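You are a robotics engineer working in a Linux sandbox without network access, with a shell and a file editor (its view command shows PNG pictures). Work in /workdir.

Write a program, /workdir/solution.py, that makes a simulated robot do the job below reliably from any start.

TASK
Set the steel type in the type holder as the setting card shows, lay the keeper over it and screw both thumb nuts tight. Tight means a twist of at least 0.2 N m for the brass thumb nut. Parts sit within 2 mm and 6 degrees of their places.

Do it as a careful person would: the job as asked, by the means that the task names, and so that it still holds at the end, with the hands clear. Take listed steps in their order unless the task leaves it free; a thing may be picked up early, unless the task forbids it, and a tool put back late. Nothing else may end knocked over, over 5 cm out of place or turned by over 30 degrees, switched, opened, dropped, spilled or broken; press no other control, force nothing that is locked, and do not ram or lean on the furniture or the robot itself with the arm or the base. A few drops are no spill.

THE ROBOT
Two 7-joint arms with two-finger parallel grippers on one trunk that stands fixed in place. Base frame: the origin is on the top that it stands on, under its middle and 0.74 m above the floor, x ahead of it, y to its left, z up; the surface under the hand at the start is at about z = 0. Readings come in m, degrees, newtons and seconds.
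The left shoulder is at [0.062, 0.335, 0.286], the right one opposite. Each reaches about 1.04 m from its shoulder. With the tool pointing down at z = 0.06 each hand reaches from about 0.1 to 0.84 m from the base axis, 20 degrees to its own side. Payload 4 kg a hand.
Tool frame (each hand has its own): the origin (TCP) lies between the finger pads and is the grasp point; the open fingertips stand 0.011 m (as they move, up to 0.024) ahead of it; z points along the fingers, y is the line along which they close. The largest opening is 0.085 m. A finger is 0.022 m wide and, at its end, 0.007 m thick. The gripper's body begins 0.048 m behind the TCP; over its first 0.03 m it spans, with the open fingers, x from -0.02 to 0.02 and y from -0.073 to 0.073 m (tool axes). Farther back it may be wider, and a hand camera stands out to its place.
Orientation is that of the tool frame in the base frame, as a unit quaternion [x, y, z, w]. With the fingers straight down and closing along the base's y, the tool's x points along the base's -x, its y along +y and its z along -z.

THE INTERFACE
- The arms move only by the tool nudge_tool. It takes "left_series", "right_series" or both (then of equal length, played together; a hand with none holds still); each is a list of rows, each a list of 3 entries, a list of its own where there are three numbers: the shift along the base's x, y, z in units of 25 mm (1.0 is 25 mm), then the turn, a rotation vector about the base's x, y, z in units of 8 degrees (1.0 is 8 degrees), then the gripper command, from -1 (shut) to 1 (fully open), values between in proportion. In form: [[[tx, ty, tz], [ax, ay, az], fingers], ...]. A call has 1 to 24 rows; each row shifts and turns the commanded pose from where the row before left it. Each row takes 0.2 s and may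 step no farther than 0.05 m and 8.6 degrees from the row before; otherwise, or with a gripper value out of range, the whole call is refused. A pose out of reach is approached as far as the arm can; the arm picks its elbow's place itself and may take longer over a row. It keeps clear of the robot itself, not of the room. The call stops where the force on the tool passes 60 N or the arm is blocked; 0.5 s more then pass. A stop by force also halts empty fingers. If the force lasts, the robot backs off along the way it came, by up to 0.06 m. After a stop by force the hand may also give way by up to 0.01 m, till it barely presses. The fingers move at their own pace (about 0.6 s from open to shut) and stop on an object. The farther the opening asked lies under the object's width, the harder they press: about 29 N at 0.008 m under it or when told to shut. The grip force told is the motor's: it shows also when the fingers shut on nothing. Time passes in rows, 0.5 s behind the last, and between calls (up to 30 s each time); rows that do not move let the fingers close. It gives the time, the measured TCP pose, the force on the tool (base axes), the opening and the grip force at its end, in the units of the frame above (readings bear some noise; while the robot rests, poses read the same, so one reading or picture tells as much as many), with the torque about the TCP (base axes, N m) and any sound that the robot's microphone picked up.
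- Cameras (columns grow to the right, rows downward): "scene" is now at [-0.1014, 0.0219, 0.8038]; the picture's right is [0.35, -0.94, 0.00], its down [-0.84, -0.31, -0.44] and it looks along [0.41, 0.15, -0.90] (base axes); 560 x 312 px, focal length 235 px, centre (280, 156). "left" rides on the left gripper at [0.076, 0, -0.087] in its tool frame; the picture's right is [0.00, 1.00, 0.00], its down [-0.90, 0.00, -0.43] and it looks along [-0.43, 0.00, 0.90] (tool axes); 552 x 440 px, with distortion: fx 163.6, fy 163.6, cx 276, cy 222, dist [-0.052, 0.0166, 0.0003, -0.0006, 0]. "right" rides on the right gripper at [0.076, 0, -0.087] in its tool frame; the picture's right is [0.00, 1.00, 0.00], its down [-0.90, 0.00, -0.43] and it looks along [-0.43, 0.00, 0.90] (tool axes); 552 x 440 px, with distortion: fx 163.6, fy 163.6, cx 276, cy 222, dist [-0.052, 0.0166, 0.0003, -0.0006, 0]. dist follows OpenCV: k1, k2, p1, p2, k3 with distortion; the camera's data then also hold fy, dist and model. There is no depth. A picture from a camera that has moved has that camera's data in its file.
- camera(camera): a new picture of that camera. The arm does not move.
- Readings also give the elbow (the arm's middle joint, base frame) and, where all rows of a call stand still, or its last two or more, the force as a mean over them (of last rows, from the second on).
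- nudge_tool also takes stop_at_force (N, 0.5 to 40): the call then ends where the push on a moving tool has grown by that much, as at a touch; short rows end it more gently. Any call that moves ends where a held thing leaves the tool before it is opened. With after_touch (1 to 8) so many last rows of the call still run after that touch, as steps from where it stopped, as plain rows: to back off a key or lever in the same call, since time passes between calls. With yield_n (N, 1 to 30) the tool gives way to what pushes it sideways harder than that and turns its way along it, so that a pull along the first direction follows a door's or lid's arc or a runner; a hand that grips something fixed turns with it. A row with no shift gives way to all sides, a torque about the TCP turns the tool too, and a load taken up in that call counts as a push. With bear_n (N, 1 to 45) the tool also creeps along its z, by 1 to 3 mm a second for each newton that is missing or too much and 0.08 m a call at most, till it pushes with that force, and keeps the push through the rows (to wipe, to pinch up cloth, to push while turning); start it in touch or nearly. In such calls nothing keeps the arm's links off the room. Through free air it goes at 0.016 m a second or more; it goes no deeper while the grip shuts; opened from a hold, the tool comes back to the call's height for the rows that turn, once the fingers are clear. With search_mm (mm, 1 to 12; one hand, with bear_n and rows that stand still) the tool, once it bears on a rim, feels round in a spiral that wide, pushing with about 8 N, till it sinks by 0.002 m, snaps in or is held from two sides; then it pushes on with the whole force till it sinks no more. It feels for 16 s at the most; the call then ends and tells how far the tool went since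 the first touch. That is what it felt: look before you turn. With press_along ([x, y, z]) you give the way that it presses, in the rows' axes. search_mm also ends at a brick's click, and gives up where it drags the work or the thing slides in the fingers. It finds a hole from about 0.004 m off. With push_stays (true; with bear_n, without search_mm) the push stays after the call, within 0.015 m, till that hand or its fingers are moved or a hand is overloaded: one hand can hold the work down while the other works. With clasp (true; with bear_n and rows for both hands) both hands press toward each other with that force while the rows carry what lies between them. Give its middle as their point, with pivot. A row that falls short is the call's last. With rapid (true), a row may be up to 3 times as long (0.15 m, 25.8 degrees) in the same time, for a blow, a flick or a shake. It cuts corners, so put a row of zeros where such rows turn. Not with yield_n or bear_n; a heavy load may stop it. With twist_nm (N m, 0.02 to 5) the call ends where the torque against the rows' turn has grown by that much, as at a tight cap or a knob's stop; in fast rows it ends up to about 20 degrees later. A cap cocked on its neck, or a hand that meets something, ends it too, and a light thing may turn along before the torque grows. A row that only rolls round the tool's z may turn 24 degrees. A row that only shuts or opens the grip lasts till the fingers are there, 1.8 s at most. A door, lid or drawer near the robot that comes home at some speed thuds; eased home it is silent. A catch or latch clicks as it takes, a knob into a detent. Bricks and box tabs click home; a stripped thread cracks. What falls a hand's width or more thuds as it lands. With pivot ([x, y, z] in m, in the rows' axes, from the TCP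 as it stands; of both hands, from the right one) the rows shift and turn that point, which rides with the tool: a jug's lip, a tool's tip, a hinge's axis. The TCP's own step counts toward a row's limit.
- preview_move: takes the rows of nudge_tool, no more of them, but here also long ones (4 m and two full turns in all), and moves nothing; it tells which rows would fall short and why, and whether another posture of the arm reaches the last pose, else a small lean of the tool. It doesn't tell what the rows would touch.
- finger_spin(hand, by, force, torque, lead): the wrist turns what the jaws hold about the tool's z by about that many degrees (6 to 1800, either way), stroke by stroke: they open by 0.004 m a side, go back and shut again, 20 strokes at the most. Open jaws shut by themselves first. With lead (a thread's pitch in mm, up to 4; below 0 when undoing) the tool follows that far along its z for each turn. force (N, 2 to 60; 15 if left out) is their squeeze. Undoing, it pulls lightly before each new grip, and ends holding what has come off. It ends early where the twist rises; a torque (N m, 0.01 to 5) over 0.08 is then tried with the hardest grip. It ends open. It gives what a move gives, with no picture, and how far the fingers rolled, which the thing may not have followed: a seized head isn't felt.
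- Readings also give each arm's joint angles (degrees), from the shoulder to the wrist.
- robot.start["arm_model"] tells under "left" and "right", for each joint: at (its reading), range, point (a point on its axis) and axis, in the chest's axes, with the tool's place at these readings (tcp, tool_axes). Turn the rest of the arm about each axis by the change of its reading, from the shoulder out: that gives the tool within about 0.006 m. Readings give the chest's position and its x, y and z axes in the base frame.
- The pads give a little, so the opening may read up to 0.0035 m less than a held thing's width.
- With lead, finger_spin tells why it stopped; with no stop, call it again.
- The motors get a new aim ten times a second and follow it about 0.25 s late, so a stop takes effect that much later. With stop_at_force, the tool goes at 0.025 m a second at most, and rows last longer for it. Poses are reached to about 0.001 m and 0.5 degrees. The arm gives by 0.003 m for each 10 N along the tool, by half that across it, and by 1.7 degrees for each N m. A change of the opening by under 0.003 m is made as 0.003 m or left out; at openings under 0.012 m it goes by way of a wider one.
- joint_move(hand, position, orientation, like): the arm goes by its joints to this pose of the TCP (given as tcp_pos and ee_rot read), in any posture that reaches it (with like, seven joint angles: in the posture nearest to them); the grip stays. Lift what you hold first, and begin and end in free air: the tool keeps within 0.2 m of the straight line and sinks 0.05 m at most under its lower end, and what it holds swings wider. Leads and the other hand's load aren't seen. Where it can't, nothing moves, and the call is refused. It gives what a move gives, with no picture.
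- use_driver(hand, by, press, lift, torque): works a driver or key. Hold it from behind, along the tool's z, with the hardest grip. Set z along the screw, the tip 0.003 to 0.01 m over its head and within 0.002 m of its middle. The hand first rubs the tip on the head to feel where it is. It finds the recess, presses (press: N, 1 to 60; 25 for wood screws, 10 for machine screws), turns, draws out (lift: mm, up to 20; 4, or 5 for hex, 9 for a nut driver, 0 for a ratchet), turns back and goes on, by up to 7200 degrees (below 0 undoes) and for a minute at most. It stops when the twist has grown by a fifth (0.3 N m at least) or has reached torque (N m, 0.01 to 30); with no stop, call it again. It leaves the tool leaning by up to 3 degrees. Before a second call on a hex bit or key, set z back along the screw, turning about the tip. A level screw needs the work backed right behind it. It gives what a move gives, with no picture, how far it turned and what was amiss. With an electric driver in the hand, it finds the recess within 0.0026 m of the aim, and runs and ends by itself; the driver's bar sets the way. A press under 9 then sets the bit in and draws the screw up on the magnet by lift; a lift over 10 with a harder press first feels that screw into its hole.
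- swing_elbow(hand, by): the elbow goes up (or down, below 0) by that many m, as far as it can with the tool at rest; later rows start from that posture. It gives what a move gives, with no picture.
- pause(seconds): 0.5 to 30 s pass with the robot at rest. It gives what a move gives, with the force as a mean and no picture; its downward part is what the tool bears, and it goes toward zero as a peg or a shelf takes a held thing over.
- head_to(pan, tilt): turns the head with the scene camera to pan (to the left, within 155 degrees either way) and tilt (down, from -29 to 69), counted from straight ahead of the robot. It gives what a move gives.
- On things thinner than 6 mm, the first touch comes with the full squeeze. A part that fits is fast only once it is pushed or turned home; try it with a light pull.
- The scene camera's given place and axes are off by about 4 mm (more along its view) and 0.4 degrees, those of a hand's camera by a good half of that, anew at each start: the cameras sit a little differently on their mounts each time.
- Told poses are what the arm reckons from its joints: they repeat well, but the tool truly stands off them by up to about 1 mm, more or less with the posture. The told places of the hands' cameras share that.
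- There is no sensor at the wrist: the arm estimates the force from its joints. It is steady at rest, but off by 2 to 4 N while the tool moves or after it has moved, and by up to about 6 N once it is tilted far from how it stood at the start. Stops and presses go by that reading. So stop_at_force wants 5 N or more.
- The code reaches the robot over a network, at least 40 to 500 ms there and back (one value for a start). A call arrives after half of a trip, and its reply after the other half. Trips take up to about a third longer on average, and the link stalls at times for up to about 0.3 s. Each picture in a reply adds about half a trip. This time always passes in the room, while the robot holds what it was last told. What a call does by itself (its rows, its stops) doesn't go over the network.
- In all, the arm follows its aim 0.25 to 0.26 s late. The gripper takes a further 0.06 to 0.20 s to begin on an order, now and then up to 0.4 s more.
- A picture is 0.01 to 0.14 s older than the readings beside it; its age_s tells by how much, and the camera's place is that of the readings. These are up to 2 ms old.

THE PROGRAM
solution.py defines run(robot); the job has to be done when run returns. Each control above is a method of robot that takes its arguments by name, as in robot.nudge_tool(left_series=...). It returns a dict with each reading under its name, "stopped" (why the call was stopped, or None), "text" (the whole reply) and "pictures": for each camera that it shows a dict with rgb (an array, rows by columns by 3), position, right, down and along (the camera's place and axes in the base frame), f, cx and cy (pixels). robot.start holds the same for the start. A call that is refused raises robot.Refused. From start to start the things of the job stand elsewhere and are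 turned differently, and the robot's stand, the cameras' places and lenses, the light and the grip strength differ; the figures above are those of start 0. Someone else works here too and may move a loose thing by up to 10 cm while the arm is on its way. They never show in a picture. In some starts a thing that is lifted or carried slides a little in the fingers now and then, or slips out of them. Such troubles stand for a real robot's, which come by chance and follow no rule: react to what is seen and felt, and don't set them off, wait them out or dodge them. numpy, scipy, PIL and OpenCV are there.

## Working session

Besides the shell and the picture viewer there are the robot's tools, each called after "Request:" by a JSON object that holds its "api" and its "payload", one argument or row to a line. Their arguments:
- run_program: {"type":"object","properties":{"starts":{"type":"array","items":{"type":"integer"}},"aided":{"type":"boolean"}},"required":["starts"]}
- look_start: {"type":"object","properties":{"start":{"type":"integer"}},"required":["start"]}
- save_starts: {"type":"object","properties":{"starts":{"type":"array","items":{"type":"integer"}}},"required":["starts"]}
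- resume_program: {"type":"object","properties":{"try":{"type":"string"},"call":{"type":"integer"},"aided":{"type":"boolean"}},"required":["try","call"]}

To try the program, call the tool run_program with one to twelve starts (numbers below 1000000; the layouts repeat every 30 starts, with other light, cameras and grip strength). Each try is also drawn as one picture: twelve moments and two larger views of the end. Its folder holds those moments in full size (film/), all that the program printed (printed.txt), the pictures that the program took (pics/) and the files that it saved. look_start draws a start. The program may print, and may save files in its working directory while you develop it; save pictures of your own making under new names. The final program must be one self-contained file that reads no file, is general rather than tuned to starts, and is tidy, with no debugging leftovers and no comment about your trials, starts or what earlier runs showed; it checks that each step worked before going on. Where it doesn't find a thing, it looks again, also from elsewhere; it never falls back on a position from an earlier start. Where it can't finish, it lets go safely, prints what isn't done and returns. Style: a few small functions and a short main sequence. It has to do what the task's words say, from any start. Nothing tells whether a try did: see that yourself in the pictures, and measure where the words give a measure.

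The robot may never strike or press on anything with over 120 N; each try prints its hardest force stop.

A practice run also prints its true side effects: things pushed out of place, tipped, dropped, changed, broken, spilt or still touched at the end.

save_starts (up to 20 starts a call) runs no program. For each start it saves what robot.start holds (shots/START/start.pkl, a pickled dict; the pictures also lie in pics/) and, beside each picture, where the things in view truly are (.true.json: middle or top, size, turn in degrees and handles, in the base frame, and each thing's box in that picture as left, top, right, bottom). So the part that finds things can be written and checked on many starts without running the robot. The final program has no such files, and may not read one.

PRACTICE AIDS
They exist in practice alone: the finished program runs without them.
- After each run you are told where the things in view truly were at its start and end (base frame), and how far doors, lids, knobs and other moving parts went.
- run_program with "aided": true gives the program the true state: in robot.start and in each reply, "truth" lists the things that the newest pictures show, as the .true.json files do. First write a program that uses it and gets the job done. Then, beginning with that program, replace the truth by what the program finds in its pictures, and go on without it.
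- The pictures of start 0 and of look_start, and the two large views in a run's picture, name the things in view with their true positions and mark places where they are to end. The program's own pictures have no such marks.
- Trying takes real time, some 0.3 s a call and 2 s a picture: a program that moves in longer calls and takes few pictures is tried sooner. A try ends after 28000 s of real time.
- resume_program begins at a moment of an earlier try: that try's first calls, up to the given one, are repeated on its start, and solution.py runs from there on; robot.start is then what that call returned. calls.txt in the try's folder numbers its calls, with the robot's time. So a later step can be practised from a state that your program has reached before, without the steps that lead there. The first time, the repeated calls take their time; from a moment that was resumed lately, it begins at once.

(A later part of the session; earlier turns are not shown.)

```bash
cd /workdir && cat src/rescue.py; cat build.sh
```

```text
# ---------------------------------------------------------------- parts that have fallen
# A border is an array of rows, each of four vectors: a point on an edge, the direction in which the
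# picture gets brighter there, and the normals of the faces that must be seen and not seen for that.

Solid = namedtuple("Solid", "metal contrast alike filling border")


def prism_border(corners, low, high, ends=(-1, 1), gap=0.004):
    """The border of an upright prism with these corners (anticlockwise), as it shows against a brighter ground."""
    corners = np.c_[corners, np.zeros(len(corners))]
    sides = np.roll(corners, -1, axis=0) - corners
    normals, rows = unit(np.cross(sides, UP)), []
    for corner, side, normal, earlier in zip(corners, sides, normals, np.roll(normals, 1, axis=0)):
        edges = [(corner + low * UP, (high - low) * UP, earlier)]
        edges += [(corner + (high if end > 0 else low) * UP, side, end * UP) for end in ends]
        for start, edge, other in edges:
            count = max(1, round(norm(edge) / gap))
            for point in start + (np.arange(count)[:, None] + 0.5) / count * edge:
                rows += [[point, unit(normal + other), *faces] for faces in ((normal, other), (other, normal))]
    return np.array(rows)


def box_border(width, depth, *heights, **options):
    return prism_border(np.array([[1, 1], [-1, 1], [-1, -1], [1, -1]]) * [width / 2, depth / 2], *heights, **options)


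def label_border():
    """The border of the pale label on the front of a type."""
    front = frame([0, -TYPE.size[1] / 2, 0.0215], Rotation.from_euler("x", 90, degrees=True).as_matrix())
    return np.array([[place_points(front, row[:3]), -front[:3, :3] @ row[3:], front[:3, 2], -front[:3, 2]]
                     for row in rectangle(0.0086, 0.0086, 0, corner=0.001)[::2]])


def filling(shape, cell, is_solid):
    points = voxels(shape.size, cell).reshape(-1, 3) + shape.size * UP / 2
    return points[is_solid(*abs(points.T))]


SOLIDS = {
    TYPE: Solid("steel", "unlike_steel", {TYPE: 0.0, HOLE: 0.5},
                filling(TYPE, 0.003, lambda x, y, z: (z < 0.028) | (y < 0.0063)),
                np.r_[box_border(0.012, 0.017, 0, 0.028), box_border(0.012, 0.0126, 0.028, 0.038, [1]),
                      label_border()]),
    NUT: Solid("brass", "blue", {NUT: 0.0, KEEPER: 0.5},
               filling(NUT, 0.0035, lambda x, y, z: np.hypot(x, y) < np.where(z < 0.006, 0.009, 0.013)),
               prism_border(circle(0.0137, 0, 16)[:, :2], 0.006, 0.016, gap=0.006)),
    KEEPER: Solid("brass", "blue", {NUT: 0.0},
                  filling(KEEPER, 0.005, lambda x, y, z: (x > 0.082) | (y > 0.007)),
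                  box_border(0.24, 0.034, 0, 0.005, gap=0.012))}


def look_round(bench, place, radius, nearest, slant):
    """Pictures of the surroundings of a place, from above and from four sides."""
    ring = place + circle(radius, 0, 6)[:, :3]
    ways = [UP] + [unit(UP + slant * out) for out in circle(1, 0, 4)[:, 3:] @ spin(bench.chance.uniform(0, 90))]
    return [view for toward in ways for view in bench.views(ring, toward, nearest, 1)]


def pixel_weights(view, things, alike):
    """How much each pixel counts: less if it shows one of these things, whose shapes look alike."""
    weights = np.ones_like(view.light)
    for thing in sorted(things, key=lambda thing: -alike[thing.shape]):
        top = thing.corners(0.001)
        pixels = view.project(np.r_[top, top - thing.where[:3, 2] * thing.shape.size[2]])
        cv2.fillConvexPoly(weights, cv2.convexHull(pixels.round().astype(np.int32)), alike[thing.shape])
    return weights


def in_sight(view, points, things):
    """Which points lie in a picture and not behind these things."""
    clear = view.shows(view.project(points))
    for thing in things:
        below = (thing.corners()[:, 2].max() - points[..., 2:]) / (view.origin[2] - points[..., 2:])
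        clear &= (below[..., 0] < 0) | (thing.distance(points + (view.origin - points) * below) > 0.001)
    return clear


def pixel_values(channel, pixels):
    return map_coordinates(channel, np.moveaxis(pixels[..., ::-1], -1, 0), order=1)


class Space:
    """The space over a place on the bench as some pictures show it, into which a part can be fitted."""

    def __init__(self, bench, views, part, place, reach, cell):
        self.views, self.size, self.solid, self.cell = views, part.shape.size, SOLIDS[part.shape], cell
        self.points = voxels([2 * reach, 2 * reach, 0.084], cell) + [*place[:2], 0.036]
        holes = [Thing(HOLE, frame((mouth - seat[2, 3]) * UP) @ seat) for seat, mouth in bench.seats]
        near = [other for other in bench.others(part) + holes if other.distance(place) < 1.5 * reach + 0.04]
        alike = [other for other in near if other.shape in self.solid.alike]
        unlike = [other for other in near if other not in alike + holes]
        self.masks = [pixel_weights(view, alike, self.solid.alike) for view in views]
        self.values = np.mean([
            in_sight(view, self.points, unlike) * pixel_values(mask * (2.5 * getattr(view, self.solid.metal) - 1.5),
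                                                               view.project(self.points))
            for view, mask in zip(views, self.masks)], axis=0)
        to_robot = norm(self.points[..., None, :2] - COLUMNS[:, :2], axis=-1) - COLUMNS[:, 2]
        taken = (self.points[..., 2] < 0) | (to_robot.min(-1) < 0.035)
        for other in near:
            if other.shape in (HOLDER, BLOCK, HOLE):
                taken[other.distance(self.points) < (0 if other.shape is HOLE else -0.002)] = other.shape is not HOLE
        self.values[taken] = -1

    def filled(self, frames, blur):
        """For each frame, how well the shape's inside is of its metal."""
        own = self.solid.filling - self.size * UP / 2
        inside = frames[:, None, :3, 3] + own @ frames[:, :3, :3].transpose(0, 2, 1)
        cells = np.moveaxis(inside - self.points[0, 0, 0], -1, 0) / self.cell
        return map_coordinates(gaussian_filter(self.values, blur / self.cell), cells, order=1, cval=-1).mean(1)

    def bordered(self, frames, blur):
        """For each frame, how clearly the shape's border shows."""
        point, way, seen, unseen = np.moveaxis(np.einsum("nij,bkj->nbki", frames[:, :3, :3], self.solid.border), 2, 0)
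        point, total = point + (frames[:, :3, 3] - frames[:, :3, 2] * self.size[2] / 2)[:, None], 0
        for view, mask in zip(self.views, self.masks):
            toward = unit(view.origin - point)
            which, row = np.nonzero((np.sum(toward * seen, -1) > 0.1) & (np.sum(toward * unseen, -1) < 0.1))
            across = (0.001 + blur) * way[which, row]
            dim, bright = view.project(point[which, row] - across), view.project(point[which, row] + across)
            rise = np.subtract(*(pixel_values(getattr(view, self.solid.contrast), at) for at in (bright, dim)))
            weight = view.shows(dim) * pixel_values(mask, dim)
            total += np.bincount(which, weight * (np.tanh(rise / 0.3) - 0.25), len(frames))
        return 8 * total / len(self.views) / len(self.solid.border)

    def fit(self, frames, steps, level=False):
        """Improve guesses of the middle frame by ever smaller random changes; returns the best score and frame."""
        chance, size = np.random.default_rng(0), self.size
        for step in steps:
            scores = self.filled(frames, 0.3 * step) + self.bordered(frames, 0.4 * step)
            frames = frames[np.argsort(-scores)[:25].repeat(10)]
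            by = chance.normal(size=(len(frames), 6)) * step * (np.arange(len(frames)) % 10 > 0)[:, None]
            turn = by[:, 3:] / np.sqrt(size @ size - size ** 2) * (abs(frames[:, 2, :3]) if level else 1)
            frames[:, :3, 3] += np.einsum("nij,nj->ni", frames[:, :3, :3], by[:, :3] * np.sqrt(size / size.min()) / 2)
            frames[:, :3, :3] = frames[:, :3, :3] @ Rotation.from_rotvec(turn).as_matrix()
        return scores.max(), frames[0]

    def finds(self, count):
        """Fits at the places that are most of the metal, the best first."""
        blurred, found = gaussian_filter(self.values, 0.003 / self.cell), []
        for _ in range(count):
            peak = self.points[np.unravel_index(blurred.argmax(), blurred.shape)]
            blurred[norm((self.points - peak)[..., :2], axis=-1) < 0.022] = -1
            starts = np.array([frame(peak, turn) for turn in Rotation.random(1000, 0).as_matrix()])
            found.append(self.fit(starts, np.geomspace(0.012, 0.001, 14)))
        return sorted(found, key=lambda fit: -fit[0])

    def refine(self, middle):
        """The best fit among the ways up in which the shape looks much the same; a low and level one is likelier."""
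        upmost = middle[:3, abs(middle[2, :3]).argmax()]
        levelling = Rotation.align_vectors([UP * upmost[2]], [upmost])[0].as_matrix()
        ways = Rotation.from_euler("ZX", [[turn, flip] for turn in range(0, 360, 90) for flip in (0, 180)], True)
        fits = []
        for axes, level in ((middle[:3, :3], False), (levelling @ middle[:3, :3], True)):
            for way in ways.as_matrix():
                score, found = self.fit(frame(middle[:3, 3], axes @ way)[None], np.geomspace(.006, .0003, 10), level)
                fits.append((score + 0.12 * level - 10 * found[2, 3], found))
        return max(fits, key=lambda fit: fit[0])[1]


def find_standing(bench, views, piece, place):
    """The frame, its last one or a free seat near a place, in which pictures from several sides show a type's glyph."""
    others = [other for other in bench.others(piece) if other.shape is TYPE]
    for where in [piece.where] + [seat for seat, _ in bench.seats]:
        if norm((where[:3, 3] - place) * FLAT) < 0.04 and not any(other.bears(Thing(TYPE, where)) for other in others):
            if sum(find_glyph(view, piece.glyph, where, 0.0025)[0] > SAME_GLYPH for view in views) >= 0.6 * len(views):
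                return where
    return None


def settle(bench, views, part, middle):
    """A part's frame from the fit of its middle, with what is known of how such a part can lie."""
    shape, others = part.shape, bench.others(part)
    on_stud = shape is NUT and any(other.shape is POST and other.bears(Thing(shape, middle)) for other in others)
    if middle[2, 2] < 0 and (shape is KEEPER or on_stud):
        middle = moved(middle, [0, 0, 2 * WAIST[shape] - shape.size[2], 180, 0, 0])
    found = Thing(shape, moved(middle, -shape.size * UP / 2))
    if found.upright and shape is not TYPE:
        found.where = align(views, shape.edge, shape.outline, found.where, [0.002, 0.002, 0.003, 0, 0, 1])[0]
    sunk = [other.corners()[0, 2] - found.lowest for other in others if other.bears(found)] + [-found.lowest]
    return frame(max([0.0] + [depth for depth in sunk if depth < 0.004]) * UP) @ found.where


def look_closely(bench, part, place):
    """Look for a part at a place from close by, twice if in doubt, and note its frame; returns whether it is there."""
    shape, views, reach = part.shape, [], part.shape.size.max() / 2 + 0.025
    for least in (0.85, 0.5):
        views += look_round(bench, place, reach - 0.01, 0.125, 0.9)
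        if len(views) < 3:
            continue
        standing = find_standing(bench, views, part, place) if shape is TYPE else None
        if standing is not None:
            part.where = standing
            return True
        space = Space(bench, views, part, place, reach + 0.01, 0.0025 if shape is KEEPER else 0.0015)
        middle = space.refine(space.finds(3)[0][1])
        scores = np.r_[space.bordered(middle[None], 0), space.filled(middle[None], 0)]
        if scores.min() < 0.12 or np.max(abs(middle[:2, 3] - place[:2])) > reach - 0.005:
            break
        if scores.min() > 0.2 and scores.sum() > least:
            part.where = settle(bench, views, part, middle)
            return True
    return False


def look_for(bench, part):
    """Find out where and which way up a part lies, in ever wider circles round where it last was."""
    for base in [bench.holder] + bench.blocks:
        if base.distance(part.middle) < 0.15 or base is bench.holder:
            with suppress(Trouble):       # the part may hide it
                locate(bench, base)
    last = part.middle * FLAT
    if look_closely(bench, part, last + min(part.middle[2], 0.03) * UP):
        return
    for place in last + np.r_[[[0, 0, 0]], circle(0.16, 0, 5)[:, :3]]:
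        views = look_round(bench, place, 0.12, 0.2, 0.5)
        finds = Space(bench, views, part, place, part.shape.size.max() / 2 + 0.13, 0.003).finds(8) if views else []
        if any(score > 0.5 and look_closely(bench, part, middle[:3, 3]) for score, middle in finds[:2]):
            return
    raise Trouble(f"a {part.shape.name} has fallen and is not to be found")
#!/bin/bash
cd /workdir/src; cat motion.py camera.py things.py glyphs.py bench.py handling.py $(ls rescue.py 2>/dev/null) job.py "$@" > ../solution.py; cd ..; python3 -c "exec(compile(open('solution.py').read(),'solution.py','exec'))" && wc -l solution.py
```

```bash
cd /workdir && cat src/motion.py
```

```text
"""Set steel type in its holder as the setting card shows, lay the keeper and screw both thumb nuts tight.

The hand cameras find the things, read the card and measure each part in the fingers before it is
lowered. Every step is checked; a part that was moved or has fallen is looked for and taken again.
The main sequence is run(), at the end.
"""
from collections import namedtuple
from contextlib import suppress

import cv2
import numpy as np
from scipy.ndimage import gaussian_filter, gaussian_filter1d, map_coordinates
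from scipy.optimize import least_squares, linear_sum_assignment
from scipy.spatial import cKDTree
from scipy.spatial.transform import Rotation


class Trouble(Exception):
    """A step did not work, but may if it is tried again."""


class DeadEnd(Exception):
    """The job cannot be finished."""


# ---------------------------------------------------------------- geometry
# Lengths are metres and angles degrees. A frame is a 4 x 4 matrix. A hand pose is
# (x, y, z, yaw, lean); a positive lean tips the fingers toward the hand camera's side.

UP, FLAT = np.array([0.0, 0.0, 1.0]), np.array([1.0, 1.0, 0.0])
inv, norm = np.linalg.inv, np.linalg.norm


def wrap(angle):
    return (angle + 180.0) % 360.0 - 180.0


def unit(v):
    return v / norm(v, axis=-1, keepdims=True)


def ramp(value, low, high):
    return np.clip((value - low) / (high - low), 0, 1)


def spin(yaw):
    return Rotation.from_euler("z", yaw, degrees=True).as_matrix()


def frame(place, axes=np.eye(3)):
    result = np.eye(4)
    result[:3, :3], result[:3, 3] = axes, place
    return result


def flat_frame(x, y, z=0.0, yaw=0.0):
    return frame([x, y, z], spin(yaw))


def moved(start, by):
    """The frame shifted and, with six numbers, turned (rotation vector) in its own axes."""
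    turn = Rotation.from_rotvec(by[3:6] if len(by) > 3 else [0, 0, 0], degrees=True)
    return start @ frame(by[:3], turn.as_matrix())


def place_points(where, points):
    return np.asarray(points, float) @ where[:3, :3].T + where[:3, 3]


def heading(where):
    return np.degrees(np.arctan2(where[1, 0], where[0, 0]))


def lattice(width, depth, cell):
    """Points on a plane, as rows from back to front and columns from left to right."""
    u = (np.arange(round(width / cell)) - (round(width / cell) - 1) / 2) * cell
    v = (np.arange(round(depth / cell)) - (round(depth / cell) - 1) / 2) * -cell
    return np.stack(np.broadcast_arrays(u[None], v[:, None], 0.0), -1)


def voxels(size, cell):
    """Points that fill a box round the origin, indexed by x, y and z."""
    counts = np.round(np.divide(size, cell))
    return np.stack(np.meshgrid(*[(np.arange(n) - (n - 1) / 2) * cell for n in counts], indexing="ij"), -1)


def tool_axes(pose):
    angles = np.asarray(pose, float)[..., 3:5] + [0.0, 180.0]
    return Rotation.from_euler("ZY", angles, degrees=True).as_matrix()


def tool_frame(pose):
    return frame(pose[:3], tool_axes(pose))


def hand_pose(tool):
    yaw, lean = np.arctan2(-tool[0, 1], tool[1, 1]), np.arctan2(tool[2, 0], -tool[2, 2])
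    return np.r_[tool[:3, 3], np.degrees([yaw, lean])]


def shifted(pose, by):
    return pose + np.r_[by, 0.0, 0.0]


def raised(pose, by):
    return shifted(pose, by * UP)


# ---------------------------------------------------------------- arms

WRIST = 0.3095                    # from the TCP back to the wrist joint
UPPER_ARM, FOREARM = 0.4208, 0.3143
REACH = (0.250, 0.722)            # usable distances from shoulder to wrist
FULL_OPENING = 0.085
TRAVEL_HEIGHT, CLUTTER_HEIGHT, OVER_BOARDS = 0.11, 0.041, 0.31
BACK_OF_BENCH = 0.61
PARKED_JOINTS = [-75, 15, 0, 88, 0, 77, 0]
COLUMNS = np.array([[0.06, 0.33, 0.054], [0.06, -0.33, 0.054], [-0.015, 0.0, 0.042]])   # x, y, radius
GAP = 0.018                       # how far a hand keeps from shoulders and boards, unless it has to work there
BERTH = 0.02                      # and how much farther from the boards when it only passes them
ROLL, BOARDS = 5, 8               # the places of these two among the arm's limits
BODY_BALLS = np.array(            # x, y, z and radius in the tool frame, the wrist last
    [[0, .038, -.05, .024], [0, -.038, -.05, .024], [.072, 0, -.1, .03]]
    + [[0, 0, -back, .045] for back in (.1, .15, .2, .25, WRIST)])
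FINGER_BALL = np.array([[0, 0, 0, .022]])
KEEPER_BALLS = np.array([[x, 0, .016, .022] for x in (-.105, -.05, 0, .05, .105)])
CAMERA_PLACE = np.array([0.076, 0.0, -0.087])
CAMERA_AXES = np.array([[0, -0.9, -0.43], [1, 0, 0], [0, -0.43, 0.9]])


def tip_ahead(opening):
    """How far the fingertips stand ahead of the TCP."""
    return 0.024 - 0.013 * ((opening + 0.012) / 0.097) ** 2


class Arm:
    def __init__(self, robot, side):
        self.robot, self.side = robot, side
        self.sign = 1 if side == "left" else -1
        self.shoulder = np.array([0.06, 0.33 * self.sign, 0.2857])
        self.reply = robot.start
        self.aim = self.tool
        self.opening = FULL_OPENING
        self.part = self.held = None      # the thing in the fingers, and its frame in the tool frame
        self.knocks = 0
        self.boards, self.clutter = cKDTree(np.zeros((0, 3))), cKDTree(np.zeros((0, 2)))
        self.lens = Lens()

    def read(self, name):
        return np.array(self.reply[f"{self.side}_{name}"], float)

    @property
    def tool(self):
        """The measured tool frame."""
        return frame(self.read("tcp_pos"), Rotation.from_quat(self.read("ee_rot")).as_matrix())

    @property
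    def width(self):
        return float(self.read("width"))

    @property
    def roll(self):
        """The wrist's last joint, counted the way of the yaw."""
        return -self.sign * self.read("joint angles")[6]

    @property
    def off_aim(self):
        miss = inv(self.aim) @ self.tool
        return norm(miss[:3, 3]) > 0.006 or Rotation.from_matrix(miss[:3, :3]).magnitude() > np.radians(6)

    @property
    def knocked(self):
        """Whether the last move ended hard against something."""
        return any(words in (self.reply["stopped"] or "") for words in ("passed its limit", "was blocked"))

    @property
    def pose(self):
        """The commanded hand pose."""
        return hand_pose(self.aim)

    @property
    def load_height(self):
        """The height of the held part's underside."""
        return Thing(self.part.shape, self.tool @ self.held).lowest

    @property
    def bent_back(self):
        """Whether the wrist has flipped over, which narrows its range."""
        return self.read("joint angles")[5] < 0

    # -- reach

    def to_polar(self, pose):
        """Bearing and distance of the wrist, height, the camera's turn from outward, lean."""
        out = pose[:2] - WRIST * tool_axes(pose)[:2, 2] - self.shoulder[:2]
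        bearing = np.degrees(np.arctan2(out[1], out[0]))
        return np.array([bearing, np.hypot(*out), pose[2], wrap(pose[3] + 180 - bearing), pose[4]])

    def from_polar(self, polar):
        bearing, radius, z, turn, lean = np.moveaxis(np.asarray(polar, float), -1, 0)
        pose = np.stack([radius * np.cos(np.radians(bearing)), radius * np.sin(np.radians(bearing)),
                         z, turn + bearing - 180, lean], -1)
        pose[..., :2] += self.shoulder[:2] + WRIST * tool_axes(pose)[..., :2, 2]
        return pose

    def posture(self, poses):
        """Slope of the upper arm, bend and roll of the wrist and the bend's downward part, with the elbow up."""
        axes = tool_axes(poses)
        span = poses[:, :3] - WRIST * axes[:, :, 2] - self.shoulder
        length = norm(span, axis=1, keepdims=True)
        along = (UPPER_ARM ** 2 - FOREARM ** 2 + length ** 2) / (2 * length)
        rise = unit(UP - unit(span) * unit(span)[:, 2:])
        elbow = unit(span) * along + rise * np.sqrt(np.maximum(UPPER_ARM ** 2 - along ** 2, 0))
        fore = np.einsum("ni,nij->nj", unit(span - elbow), axes)
        under_forearm = np.cross(unit(np.cross(UP, span)), unit(span - elbow))
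        return np.degrees([np.arctan2(elbow[:, 2], np.sum(elbow[:, :2] * unit(span[:, :2]), axis=1)),
                           np.arccos(np.clip(fore[:, 2], -1, 1)), np.arctan2(fore[:, 1], fore[:, 0]),
                           np.arcsin(np.clip(np.sum(axes[:, :, 2] * under_forearm, axis=1), -1, 1))])

    def room(self, poses, gap=GAP):
        """For each pose, the room to each of the arm's limits and obstacles; a degree counts as 1 mm."""
        poses = np.atleast_2d(poses)
        shape = np.r_[KEEPER_BALLS if self.part and self.part.shape is KEEPER else FINGER_BALL, BODY_BALLS]
        balls, radius = poses[:, None, :3] + np.einsum("nij,bj->nbi", tool_axes(poses), shape[:, :3]), shape[:, 3]
        span = balls[:, -1] - self.shoulder
        slope, bend, roll, dip = self.posture(poses)
        forearm = self.shoulder[:2] + np.linspace(0.3, 1, 8)[:, None, None] * span[:, :2]
        columns = norm(balls[:, :, None, :2] - COLUMNS[:, :2], axis=-1) - COLUMNS[:, 2]
        columns[:, -len(BODY_BALLS):, :2] -= gap
        boards = self.boards.query(balls, distance_upper_bound=0.15)[0]
        boards[:, :-len(BODY_BALLS)] += 2 * (GAP - gap)      # at work, the fingers may go right up to a board
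        body, girth = balls[:, -len(BODY_BALLS):], BODY_BALLS[:, 3]
        clutter = np.hypot(self.clutter.query(body[..., :2], distance_upper_bound=0.08)[0],
                           np.maximum(body[..., 2] - CLUTTER_HEIGHT, 0))
        return np.c_[norm(span, axis=1) - REACH[0], REACH[1] - norm(span, axis=1),
                     np.c_[81 - slope, dip - 6, 112 - bend, 158 - abs(roll)] / 1000,
                     np.min(np.minimum(clutter, body[..., 2] - 0.008) - girth, axis=1),
                     np.min(columns.min(2) - radius, axis=1), np.min(boards - radius, axis=1) - 0.012 - gap,
                     norm(forearm - COLUMNS[2, :2], axis=-1).min(0) - 0.085,
                     BACK_OF_BENCH - np.max(balls[..., 0] + radius, axis=1)]

    def margin(self, poses, gap=GAP):
        """The least room over the last but one axis of an array of poses."""
        poses = np.asarray(poses, float)
        return self.room(poses.reshape(-1, 5), gap).reshape(poses.shape[:-2] + (-1,)).min(-1)

    def route(self, start, goal, detour=0):
        """Poses from start to goal that swing round the shoulder and keep clear, or None.

        Ever wider ways are tried, from the given one on.
        """
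        a, b = self.to_polar(start), self.to_polar(goal)
        if abs(a[3]) > 120 and np.array_equal(start, self.pose):
            a[3] += 360 * np.round((self.roll - a[3]) / 360)
        ends = np.array([start, goal])
        at_ends = self.room(ends) - 0.002
        floor = np.minimum(0.0, at_ends.min(0))
        floor[ROLL] = -1.0 if abs(a[3]) > 150 else floor[ROLL]
        chance = np.random.default_rng(0)
        for attempt in range(detour, 400):
            stops = [a, b]
            if attempt:
                shift = chance.normal(size=5) * [12, 0.05, 0.08, 25, 8] * min(2.0, attempt / 40)
                shift[2] = abs(shift[2])
                stops[1:1] = a + (b - a) * np.sort(chance.random((2, 5 if attempt % 2 else 1)), axis=0) + shift
            poses = self.from_polar(np.vstack([
                np.linspace(p, q, 2 + int(np.max(abs(q - p) / [4, .03, .03, 7, 5])))[1:]
                for p, q in zip(stops, stops[1:])]))
            room = self.room(poses)
            berth = np.min(at_ends[:, BOARDS] + 0.15 * norm(poses[:, None, :3] - ends[:, :3], axis=-1), axis=1)
            if np.all(room >= floor) and np.all(room[:, BOARDS] >= np.minimum(berth, BERTH)):
                return poses
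        return None

    def viewpoints(self, points, toward=UP, nearest=0.15, like=None, offsets=np.zeros((1, 3)), share=1.0):
        """Poses that show a share of these points from a direction: the handiest or the most alike first.

        The camera stands on that line of sight through the points' middle, or at one of the offsets from it.
        """
        yaw, lean, distance, offset = (grid.ravel() for grid in np.meshgrid(
            np.arange(-180, 180, 15), np.arange(-45, 46, 7.5), nearest + np.arange(0, 0.25, 0.02), range(len(offsets))))
        poses = np.c_[np.zeros((len(yaw), 3)), yaw + (0 if like is None else like[3]), lean]
        axes = tool_axes(poses)
        eyes = np.mean(points, axis=0) + distance[:, None] * toward + offsets[offset]
        poses[:, :3] = eyes - axes @ CAMERA_PLACE
        camera = self.robot.start["pictures"][self.side]
        pixels = to_pixels(camera, *np.moveaxis((points - eyes[:, None]) @ axes @ CAMERA_AXES, -1, 0))
        central = norm(pixels - [camera["cx"], camera["cy"]], axis=-1) < 205
        shown = np.mean(in_picture(camera, pixels, 0.0) & central, axis=1)
        cost = 600 * distance + 200 * norm(offsets[offset], axis=1) + 90 * (1 - shown) + (
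            0.4 * abs(lean) + 0.15 * abs(self.posture(poses)[2]) if like is None
            else 2.5 * abs(yaw) + 1.5 * abs(lean - like[4]))
        lowest = TRAVEL_HEIGHT if self.part else 0.085
        order = np.argsort(cost)
        poses = poses[order[((shown >= share) & (poses[:, 2] > lowest))[order]]]
        return poses[self.room(poses).min(1) > 0.004] if len(poses) else poses

    # -- moves

    def rows(self, poses, step, turn=8.0):
        rows, last = [], self.aim
        grip = float(np.clip(2 * self.opening / FULL_OPENING - 1, -1, 1))
        for tool in map(tool_frame, np.atleast_2d(poses)):
            shift = tool[:3, 3] - last[:3, 3]
            twist = Rotation.from_matrix(tool[:3, :3] @ last[:3, :3].T).as_rotvec(degrees=True)
            n = 1 + int(max(norm(shift) / step, norm(twist) / turn) - 1e-6)
            rows += [[(shift / n / 0.025).tolist(), (twist / n / 8).tolist(), grip]] * n
            last = tool
        return rows

    def in_reach(self, poses):
        """Ask the robot whether it can follow these poses from where it is."""
        poses = poses[np.unique(np.linspace(0, len(poses) - 1, 24).round().astype(int))]
        try:
            reply = self.robot.preview_move(**{f"{self.side}_series": self.rows(poses, 10.0, 360.0)})
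        except self.robot.Refused:
            return True
        return "fall short" not in reply["text"]

    def play(self, rows, **options):
        """Run rows; returns False if the robot stopped early."""
        for first in range(0, len(rows), 24):
            batch = rows[first:first + 24]
            self.reply = self.robot.nudge_tool(**{f"{self.side}_series": batch}, **options)
            for shift, twist, _ in batch:
                turn = Rotation.from_rotvec(np.multiply(twist, 8), degrees=True).as_matrix()
                self.aim = frame(self.aim[:3, 3] + np.multiply(shift, 0.025), turn @ self.aim[:3, :3])
            stopped = self.reply["stopped"]
            if self.off_aim and not stopped:      # the arm may just be late
                self.reply = self.robot.pause(seconds=1.5)
            if stopped or self.off_aim:
                if options:
                    self.aim[2, 3] = self.tool[2, 3]
                else:
                    self.aim = self.tool
                if stopped and "left the tool" in stopped:
                    raise Trouble("a part slipped out of the fingers")
                self.knocks += self.knocked
                if self.knocked and self.knocks > 2:
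                    raise DeadEnd(f"the {self.side} hand keeps running into something")
                return False
        return True

    def go(self, poses, step=0.045):
        """Follow poses; where the arm falls short in free air, it goes on from the nearest of them."""
        poses = np.atleast_2d(poses)
        for _ in range(3):
            if self.play(self.rows(poses, step)):
                return
            if self.reply["stopped"] or norm(self.read("ft_force")) > 12:
                break
            poses = poses[np.argmin(norm(wrap(poses - self.pose) * [1, 1, 1, 0.005, 0.005], axis=1)):]
        if self.knocked:
            self.rise_to(OVER_BOARDS, 0.01)
        raise Trouble(f"the {self.side} arm does not get through")

    def try_travel(self, goal):
        """Go to a pose if the robot finds a whole way there open; returns whether it did."""
        self.rise_to(min(TRAVEL_HEIGHT, goal[2]))
        for detour in (0, 40, 80):
            way = self.route(self.pose, goal, detour)
            if way is not None and self.in_reach(way):
                self.go(way)
                return True
        return False

    def travel(self, goal):
        if not self.try_travel(goal):
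            way = self.route(self.pose, goal)
            if way is None:
                raise Trouble(f"no clear way for the {self.side} hand")
            self.go(way)

    def rise_to(self, z, step=0.02):
        """Lift the hand straight up or, where the arm cannot do that, slantwise to where it has more room."""
        if self.pose[2] > z - 0.001 or self.play(self.rows(raised(self.pose, z - self.pose[2]), step)):
            return
        top, free = raised(self.pose, z - self.pose[2]), self.pose[2] > 0.07
        tops = np.array([[shifted(top, free * aside[:3])] for far in (0.03, 0.05) for aside in circle(far, 0, 12)])
        tops = tops[np.argsort(-self.margin(tops))[:12]]
        self.play(self.rows(next(filter(self.in_reach, tops), top), step))
        if self.pose[2] < min(z, TRAVEL_HEIGHT) - 0.01:
            raise Trouble(f"the {self.side} hand cannot be lifted")

    def steer(self, point, goal, heights):
        """Lower a point that rides with the tool over a goal, correcting by the measured pose."""
        for step, height in enumerate(heights + heights[-1:] * 3):
            miss = goal - place_points(self.tool, point)
            if step >= len(heights) and norm(miss[:2]) < 0.0005:
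                break
            self.go(shifted(self.pose, miss * ([0.5, 0.5, 1] if step else [0.8, 0.8, 1]) + height * UP), 0.008)

    def feel_down(self, z, force=7.0):
        """Gently lower the held part till its underside is at a height, or it meets something."""
        for _ in range(3):
            before = self.load_height
            arrived = self.play(self.rows(raised(self.pose, z - before), 0.002), stop_at_force=force)
            if arrived or self.load_height < z + 0.001 or before - self.load_height < 0.001:
                break

    def feel_round(self):
        """Bear down lightly and feel in a spiral till the held part sinks."""
        self.play([[[0, 0, 0], [0, 0, 0], -1]] * 2, bear_n=8, search_mm=4, press_along=[0, 0, -1])
        self.aim = self.tool

    def set_opening(self, opening):
        self.opening = opening
        self.play(self.rows(self.pose, 1.0))
        return self.width

    def park(self):
        """Go to the side of the bench and put the wrist and the elbow in order there."""
        home = self.from_polar([75.0 * self.sign, 0.42, OVER_BOARDS, 0.0, 0.0])
        if self.bent_back:
            self.travel(self.from_polar([75.0 * self.sign, 0.42, 0.42, 0.0, 50.0]))
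            with suppress(self.robot.Refused):
                self.reply = self.robot.joint_move(hand=self.side, position=home[:3].tolist(), like=PARKED_JOINTS,
                                                   orientation=Rotation.from_matrix(tool_axes(home)).as_quat().tolist())
                self.aim = tool_frame(home)
        self.travel(home)
        if abs(self.read("joint angles")[2]) > 25:
            self.reply = self.robot.swing_elbow(hand=self.side, by=0.3)

    def look(self):
        self.reply = self.robot.pause(seconds=0.5)
        picture = self.robot.camera(camera=self.side)["pictures"][self.side]
        return View(picture, self.lens, self.tool, self.width)
```

```bash
cd /workdir && cat src/bench.py src/things.py
```

```text
# ---------------------------------------------------------------- finding things

MIDDLE, AREA = np.array([0.33, 0.0, 0.0]), (0.66, 1.36)      # the part of the bench within the arms' reach
FLAT_SPREAD = [0.005, 0.005, 0, 0, 0, 3]


def varied(poses, apart=40):
    """Those of the poses whose yaw differs well from that of all earlier ones."""
    chosen = []
    while len(poses):
        chosen.append(poses[0])
        poses = poses[abs(wrap(poses[:, 3] - poses[0, 3])) > apart]
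    return chosen


class Bench:
    """The two arms, of which one works at a time, and what is known of the things before them."""

    def __init__(self, robot):
        self.robot = robot
        self.arms = [Arm(robot, side) for side in ("left", "right")]
        self.busy = self.card = self.holder = self.keeper = self.clutter = self.in_work = None
        self.faces, self.blocks, self.rest, self.nuts, self.line, self.spare = [], [], [], [], [], []
        self.to_screw = None      # pairs of a nut and its stud
        self.chance = np.random.default_rng(0)

    @property
    def things(self):
        return [self.holder, self.keeper] + self.blocks + self.nuts + self.line + self.spare

    @property
    def seats(self):
        """The frames of all slots and pockets for type, each with the height of its mouth."""
        return [(moved(base.where, seat), base.shape.size[2]) for base in self.blocks + [self.holder]
                for seat in (SLOTS if base.shape is BLOCK else POCKETS)]

    def others(self, part):
        """All that stands on the bench apart from one part."""
        posts = [Thing(POST, moved(self.holder.where, stud * FLAT)) for stud in STUDS]
        return [thing for thing in self.things if thing is not part] + self.rest + posts

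    def take_up(self, part):
        """Begin work on a part: the arms have to keep clear of all else."""
        self.in_work = part
        tops = [place_points(other.where, voxels(other.shape.size, 0.005).reshape(-1, 3))
                for other in self.others(part)]
        for arm in self.arms:
            arm.clutter = cKDTree(np.vstack([self.clutter] + tops)[:, :2])

    def use(self, arm):
        if self.busy and (self.busy is not arm or arm.bent_back):
            self.busy.park()
        self.busy = arm
        if self.holder is not None and not arm.lens.calibrated:
            calibrate(self, arm)

    def views(self, points, toward=UP, nearest=0.15, count=3):
        """Pictures of these points, taken one by one from different places, the best first."""
        around = Rotation.align_vectors([toward], [UP])[0].apply(np.r_[circle(0.06, 0, 6), circle(0.12, 0, 6)][:, :3])
        for offsets in (np.zeros((1, 3)), around):
            options = [(pose[2] + 0.03 * (arm is not self.busy) + 0.02 * rank, arm, pose) for arm in self.arms
                       for rank, pose in enumerate(varied(arm.viewpoints(points, toward, nearest, offsets=offsets)))]
            for _, arm, pose in sorted(options, key=lambda option: option[0])[:4]:
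                self.use(arm)
                if arm.try_travel(pose):
                    yield arm.look()
                    count -= 1
                    if not count:
                        return

    def shift(self, thing, where):
        """Note a thing's new frame; what stands in or on it has gone along."""
        change = where @ inv(thing.where)
        for other in self.things:
            if thing.shape in (HOLDER, BLOCK) and other is not thing and thing.bears(other):
                other.where = change @ other.where
        thing.where = where


def survey(bench):
    """Look over the bench from above the boards till everything is found."""
    for arm in bench.arms:
        arm.rise_to(OVER_BOARDS, 0.04)
    for arm in bench.arms:
        arm.park()
    views = []
    for bearing, turn, lean in ((-30, -140, 12), (5, -140, 12), (-52, -128, 5), (-15, -100, 20)):
        for arm in bench.arms:
            bench.use(arm)
            if arm.try_travel(arm.from_polar([bearing * arm.sign, 0.42, OVER_BOARDS, turn * arm.sign, lean])):
                views.append(arm.look())
        if views and take_stock(bench, views):
            return
    raise Trouble("the card, the holder, the keeper, two type blocks and two nuts were not all found")


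def board_face(views, board):
    """A board's face, whose ends are found by its side edges."""
    starts = [moved(board.where @ BOARD_FACE, [along, BOARD.size[1] / 2, 0]) for along in np.linspace(-0.08, 0.08, 17)]
    fits = [align(views, "light", BOARD.outline, start, [0.01, 0.003, 0.005, 0, 1, 2]) for start in starts]
    return Thing(BOARD, max(fits, key=lambda fit: fit[1])[0])


def take_stock(bench, views):
    def best(shape, count, z=0.0, area=AREA):
        return [Thing(shape, where) for where in search(views, shape, MIDDLE + z * UP, area, count)]

    boards = best(BOARD, 2, area=(0.75, 1.8))
    holder, keeper, blocks = best(HOLDER, 1), best(KEEPER, 1, KEEPER_ON_REST), best(BLOCK, 2)
    nuts = [nut for nut in best(NUT, 6) if not any(other.bears(nut) for other in blocks + keeper)]
    likeness = [max(find_row(view, board.where)[0] for view in views) for board in boards]
    if not (holder and keeper and len(blocks) == 2 and len(nuts) >= 2 and max(likeness, default=0) > 0.15):
        return False
    (bench.holder,), (bench.keeper,), bench.blocks, bench.nuts = holder, keeper, blocks, nuts[:2]
    bench.card = boards[int(np.argmax(likeness))].where
    mat = cv2.medianBlur(footprint(views, NUT, MIDDLE, AREA, 0.005)[1].astype(np.float32), 3)
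    bench.clutter = lattice(*AREA, 0.005)[mat < 0.2] + MIDDLE
    under = moved(bench.keeper.where, -KEEPER_ON_REST * UP)
    bench.rest = [Thing(REST_PLATE, under)] + [Thing(REST_BAR, moved(under, [x, 0, 0])) for x in (-0.07, 0.07)]
    bench.faces = [board_face(views, board) for board in boards]
    points = lattice(BOARD.size[0] + 0.04, BOARD.size[1], 0.01).reshape(-1, 3)
    for arm in bench.arms:
        arm.boards = cKDTree(np.vstack([place_points(face.where, points) for face in bench.faces]))
    return True


def find_again(bench, thing, views, reach=0.13):
    """Search pictures for a thing near where it was; returns whether it was found."""
    shape = thing.shape
    rivals = [other for other in bench.things if other is not thing and other.shape.colour == shape.colour
              and other.shape is not TYPE and other.upright]
    side = 2 * reach + shape.size[0] + 0.03
    for where in search(views, shape, thing.place, (side, side), 3, 0.003):
        if not any(other.bears(Thing(shape, where)) for other in rivals):
            if abs(wrap(heading(where) - heading(thing.where))) > 90:
                where = moved(where, [0, 0, 0, 0, 0, 180])
            where, fit = align(views, shape.edge, shape.outline, where, FLAT_SPREAD)
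            if fit > shape.fit:
                bench.shift(thing, where)
                return True
    return False


def locate(bench, thing):
    """Look at a thing from above, and farther round if it is not there; returns the picture."""
    for border, reach in ((0.01, 0.05), (0.1, 0.13)):
        for view in bench.views(thing.corners(border), count=2):
            if find_again(bench, thing, [view], reach):
                return view
    raise Trouble(f"the {thing.shape.name} is not to be found")


def calibrate(bench, arm):
    """Learn how a hand's camera is mounted by seeing the holder from several sides."""
    for nearest in (0.15, 0.22):
        offsets = lattice(0.25, 0.15, 0.05).reshape(-1, 3) @ bench.holder.where[:3, :3].T
        poses = varied(arm.viewpoints(bench.holder.corners(0.012), nearest=nearest, offsets=offsets))[:6]
        views = [arm.look() for pose in sorted(poses, key=lambda pose: arm.to_polar(pose)[3]) if arm.try_travel(pose)]
        if not views:
            return
        where, fit = bench.holder.where, 0.0
        for reach in (8.0, 3.0):
            where, fit = align(views, "warm", HOLDER.outline, where, [.01, .01, 0, 0, 0, 3], reach, calibrate=True)
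        if fit > 0.7:
            bench.shift(bench.holder, where)
            arm.lens.calibrated = True
            return
        arm.lens.mount = np.zeros(7)
        find_again(bench, bench.holder, views[-1:])
    raise Trouble(f"the {arm.side} camera does not show the holder clearly")


def read_card(bench):
    """The glyphs for the pockets, from left to right."""
    row = moved(bench.card @ BOARD_FACE, [0, ROW_HEIGHT, 0])
    corners = place_points(row, [[u, v, 0] for u in np.linspace(-0.21, 0.21, 7) for v in (-0.04, 0.04)])
    for view in bench.views(corners, place_points(row, unit(np.array([0, 0.4, 1]))) - row[:3, 3], 0.2, count=5):
        glyphs = read_glyphs(view, bench.card)
        if glyphs:
            return glyphs
    raise Trouble("the setting card cannot be read")


def read_block(view, block, glyphs):
    """For each slot of a block, the likeness and frame of its type, taken for each of the glyphs."""
    both_ways = [[[find_glyph(view, glyph, moved(where, slot), 0.0025) for glyph in glyphs] for slot in SLOTS]
                 for where in (block.where, moved(block.where, [0, 0, 0, 0, 0, 180]))]
    return max(both_ways, key=lambda slots: sum(max(found[0] for found in slot) for slot in slots))


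def choose_type(bench):
    """Find the piece of type for each glyph on the card; the spare pieces are noted as things, too."""
    glyphs = read_card(bench)
    for attempt in range(3):
        slots = []
        for block in bench.blocks:
            for view in bench.views(block.corners(0.012) + 0.025 * UP, nearest=0.125 + 0.01 * attempt):
                if find_again(bench, block, [view]):
                    slots += read_block(view, block, glyphs)
                    break
            else:
                locate(bench, block)
        likeness = np.array([[found[0] for found in slot] for slot in slots]).reshape(-1, len(glyphs))
        wanted, chosen = linear_sum_assignment(-likeness.T)
        if len(slots) == 2 * len(SLOTS) and likeness[chosen, wanted].min() > SAME_GLYPH:
            bench.line = [Thing(TYPE, slots[slot][i][1], glyphs[i]) for i, slot in zip(wanted, chosen)]
            bench.spare = [Thing(TYPE, max(slot, key=lambda found: found[0])[1])
                           for i, slot in enumerate(slots) if i not in chosen]
            return
    raise Trouble("the type that the card asks for is not all to be found")


# ---------------------------------------------------------------- things on the bench
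# A thing's frame lies under its middle; x runs along it, y to its back, z up.

class Shape:
    """What a kind of thing looks like: its size, its top edge and the channels that show it."""

    def __init__(self, name, size, outline, colour="golden", edge="yellow", yaws=range(-180, 0, 3),
                 least=0.55, fit=0.52):
        self.name, self.size, self.outline = name, np.array(size), outline
        self.colour, self.edge, self.yaws = colour, edge, yaws
        self.least, self.fit = least, fit      # how much of its colour and of its outline must be seen
        self.inside = outline[:, :2] - 0.005 * outline[:, 3:5]
        self.outside = outline[:, :2] + 0.009 * outline[:, 3:5]


class Thing:
    def __init__(self, shape, where, glyph=None):
        self.shape, self.where, self.glyph = shape, where, glyph

    @property
    def place(self):
        return self.where[:3, 3]

    @property
    def middle(self):
        return place_points(self.where, self.shape.size * UP / 2)

    @property
    def upright(self):
        return self.where[2, 2] > 0.99

    @property
    def lowest(self):
        return place_points(self.where, np.r_[self.shape.outline[:, :3], self.shape.outline[:, :3] * FLAT])[:, 2].min()

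    def corners(self, border=0.0):
        width, depth, height = self.shape.size + [2 * border, 2 * border, 0]
        return place_points(self.where, [[x * width / 2, y * depth / 2, height] for x in (-1, 1) for y in (-1, 1)])

    def distance(self, points):
        """How far points are from the thing's bounding box, drawn down to the bench."""
        x, y, z = np.moveaxis(place_points(inv(self.where), points), -1, 0)
        return np.max(np.stack([abs(x), abs(y), z], -1) - self.shape.size * [0.5, 0.5, 1], axis=-1)

    def bears(self, other):
        """Whether another thing's middle is over this one."""
        return self.distance(np.r_[other.middle[:2], self.middle[2]]) < 0


def turned(thing, direction, onto):
    """A thing's frame, turned about its middle so that one direction falls on another."""
    turn = Rotation.align_vectors([onto], [direction])[0].as_matrix()
    return frame(thing.middle, turn) @ frame(-thing.middle) @ thing.where


def holder_outline():
    """The holder's top edge but for the middle of its ends, which the studs' bosses may hide."""
    sides = rectangle(0.245, 0.056, 0.0228)
    ends = [[x * 0.1225, y * v, 0.0228, x, 0, 0] for x in (-1, 1) for y in (-1, 1) for v in np.linspace(.017, .025, 6)]
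    return np.r_[sides[sides[:, 4] != 0], ends]


def keeper_outline():
    """The keeper's top edge, in which the ends count as much as the long sides."""
    edge = rectangle(0.24, 0.034, 0.005, corner=0.006)
    return np.repeat(edge, np.where(edge[:, 3], 3, 1), axis=0)


HOLDER = Shape("holder", (0.245, 0.056, 0.0228), holder_outline(), "pale", "warm", fit=0.8)
BLOCK = Shape("type block", (0.135, 0.1, 0.015), rectangle(0.135, 0.1, 0.015), edge="warm", least=0.36, fit=0.7)
KEEPER = Shape("keeper", (0.24, 0.034, 0.005), keeper_outline())
NUT = Shape("nut", (0.027, 0.027, 0.016), circle(0.0135, 0.016), yaws=[0])
TYPE = Shape("type", (0.012, 0.017, 0.038), rectangle(0.012, 0.017, 0.038))
BOARD = Shape("board", (0.42, 0.3, 0.0), rectangle(0.42, 0.3, 0.0), "pale", yaws=range(-130, -49, 2), least=0.88)
BOARD.inside = np.array([[u, 0.01] for u in np.linspace(-0.2, 0.2, 40)])       # a board is found by its foot
BOARD.outside = np.r_[BOARD.inside - [0, 0.02], [[-0.222, 0.002], [0.222, 0.002]] * 4]
BOARD_FACE = moved(np.eye(4), [0, 0, 0, 60, 0, 0])
POST, REST_PLATE, REST_BAR, HOLE = (Shape(name, size, rectangle(*size)) for name, size in (
    ("stud", (0.02, 0.02, 0.053)), ("keeper rest", (0.2, 0.044, 0.006)), ("keeper rest", (0.012, 0.044, 0.0178)),
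    ("slot", (0.013, 0.018, 0.0))))

SLOTS = [[u, 0.03, 0.006] for u in (-.032, 0, .032)] + [[u, -0.03, 0.006] for u in (-.048, -.016, .016, .048)]
POCKETS = [[(i - 4.5) * 0.016, 0, 0.008] for i in range(10)]
STUDS = [[-0.105, 0, 0.053], [0.105, 0, 0.053]]
KEEPER_ON_REST, KEEPER_SEATED = 0.0178, 0.0365


def footprint(views, shape, centre, size, cell):
    """Maps of where the shape's colour stands and where the mat shows: 1 yes, -1 no, 0 unseen.

    The steeper a picture looks down on a place, the more it counts there.
    """
    planes = [frame(centre + z * UP) for z in (0, shape.size[2])]
    own = mat = count = 0
    for view in views:
        (low, seen), (high, seen_too) = (view.rectify(shape.colour, plane, *size, cell) for plane in planes)
        seen = (seen & seen_too) * unit(view.origin - centre - lattice(*size, cell))[..., 2] ** 6
        own += seen * (2 * np.minimum(low, high) - 1)
        mat += seen * (2 * np.maximum(*(view.rectify("mat", plane, *size, cell)[0] for plane in planes)) - 1)
        count += seen
    return own / (count + 1e-6), mat / (count + 1e-6)


def search(views, shape, centre, size, count=1, cell=0.004):
    """The frames at which a shape stands out from the mat in an area, the clearest first."""
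    own, mat = footprint(views, shape, centre, size, cell)
    half = int(norm(shape.outside, axis=1).max() / cell) + 1

    def share(values, points, yaw):
        columns, rows = np.round(points @ spin(yaw)[:2, :2].T / cell).astype(int).T
        kernel = np.zeros((2 * half + 1, 2 * half + 1), np.float32)
        np.add.at(kernel, (half - rows, half + columns), 1 / len(points))
        return ramp(cv2.filter2D(values.astype(np.float32), -1, kernel, borderType=cv2.BORDER_CONSTANT), -0.2, 1)

    scores = np.sqrt([share(own, shape.inside, yaw) * share(mat, shape.outside, yaw) for yaw in shape.yaws])
    places, best, found = lattice(*size, cell) + centre, cv2.GaussianBlur(scores.max(0), (3, 3), 0.6), []
    for _ in range(count):
        at = np.unravel_index(best.argmax(), best.shape)
        yaw = shape.yaws[gaussian_filter1d(scores[:, at[0], at[1]], 0.6).argmax()]
        if best[at] > shape.least:
            found.append(flat_frame(*places[at], yaw))
        best[norm(places - places[at], axis=-1) < 1.3 * half * cell] = -1
    return found
```

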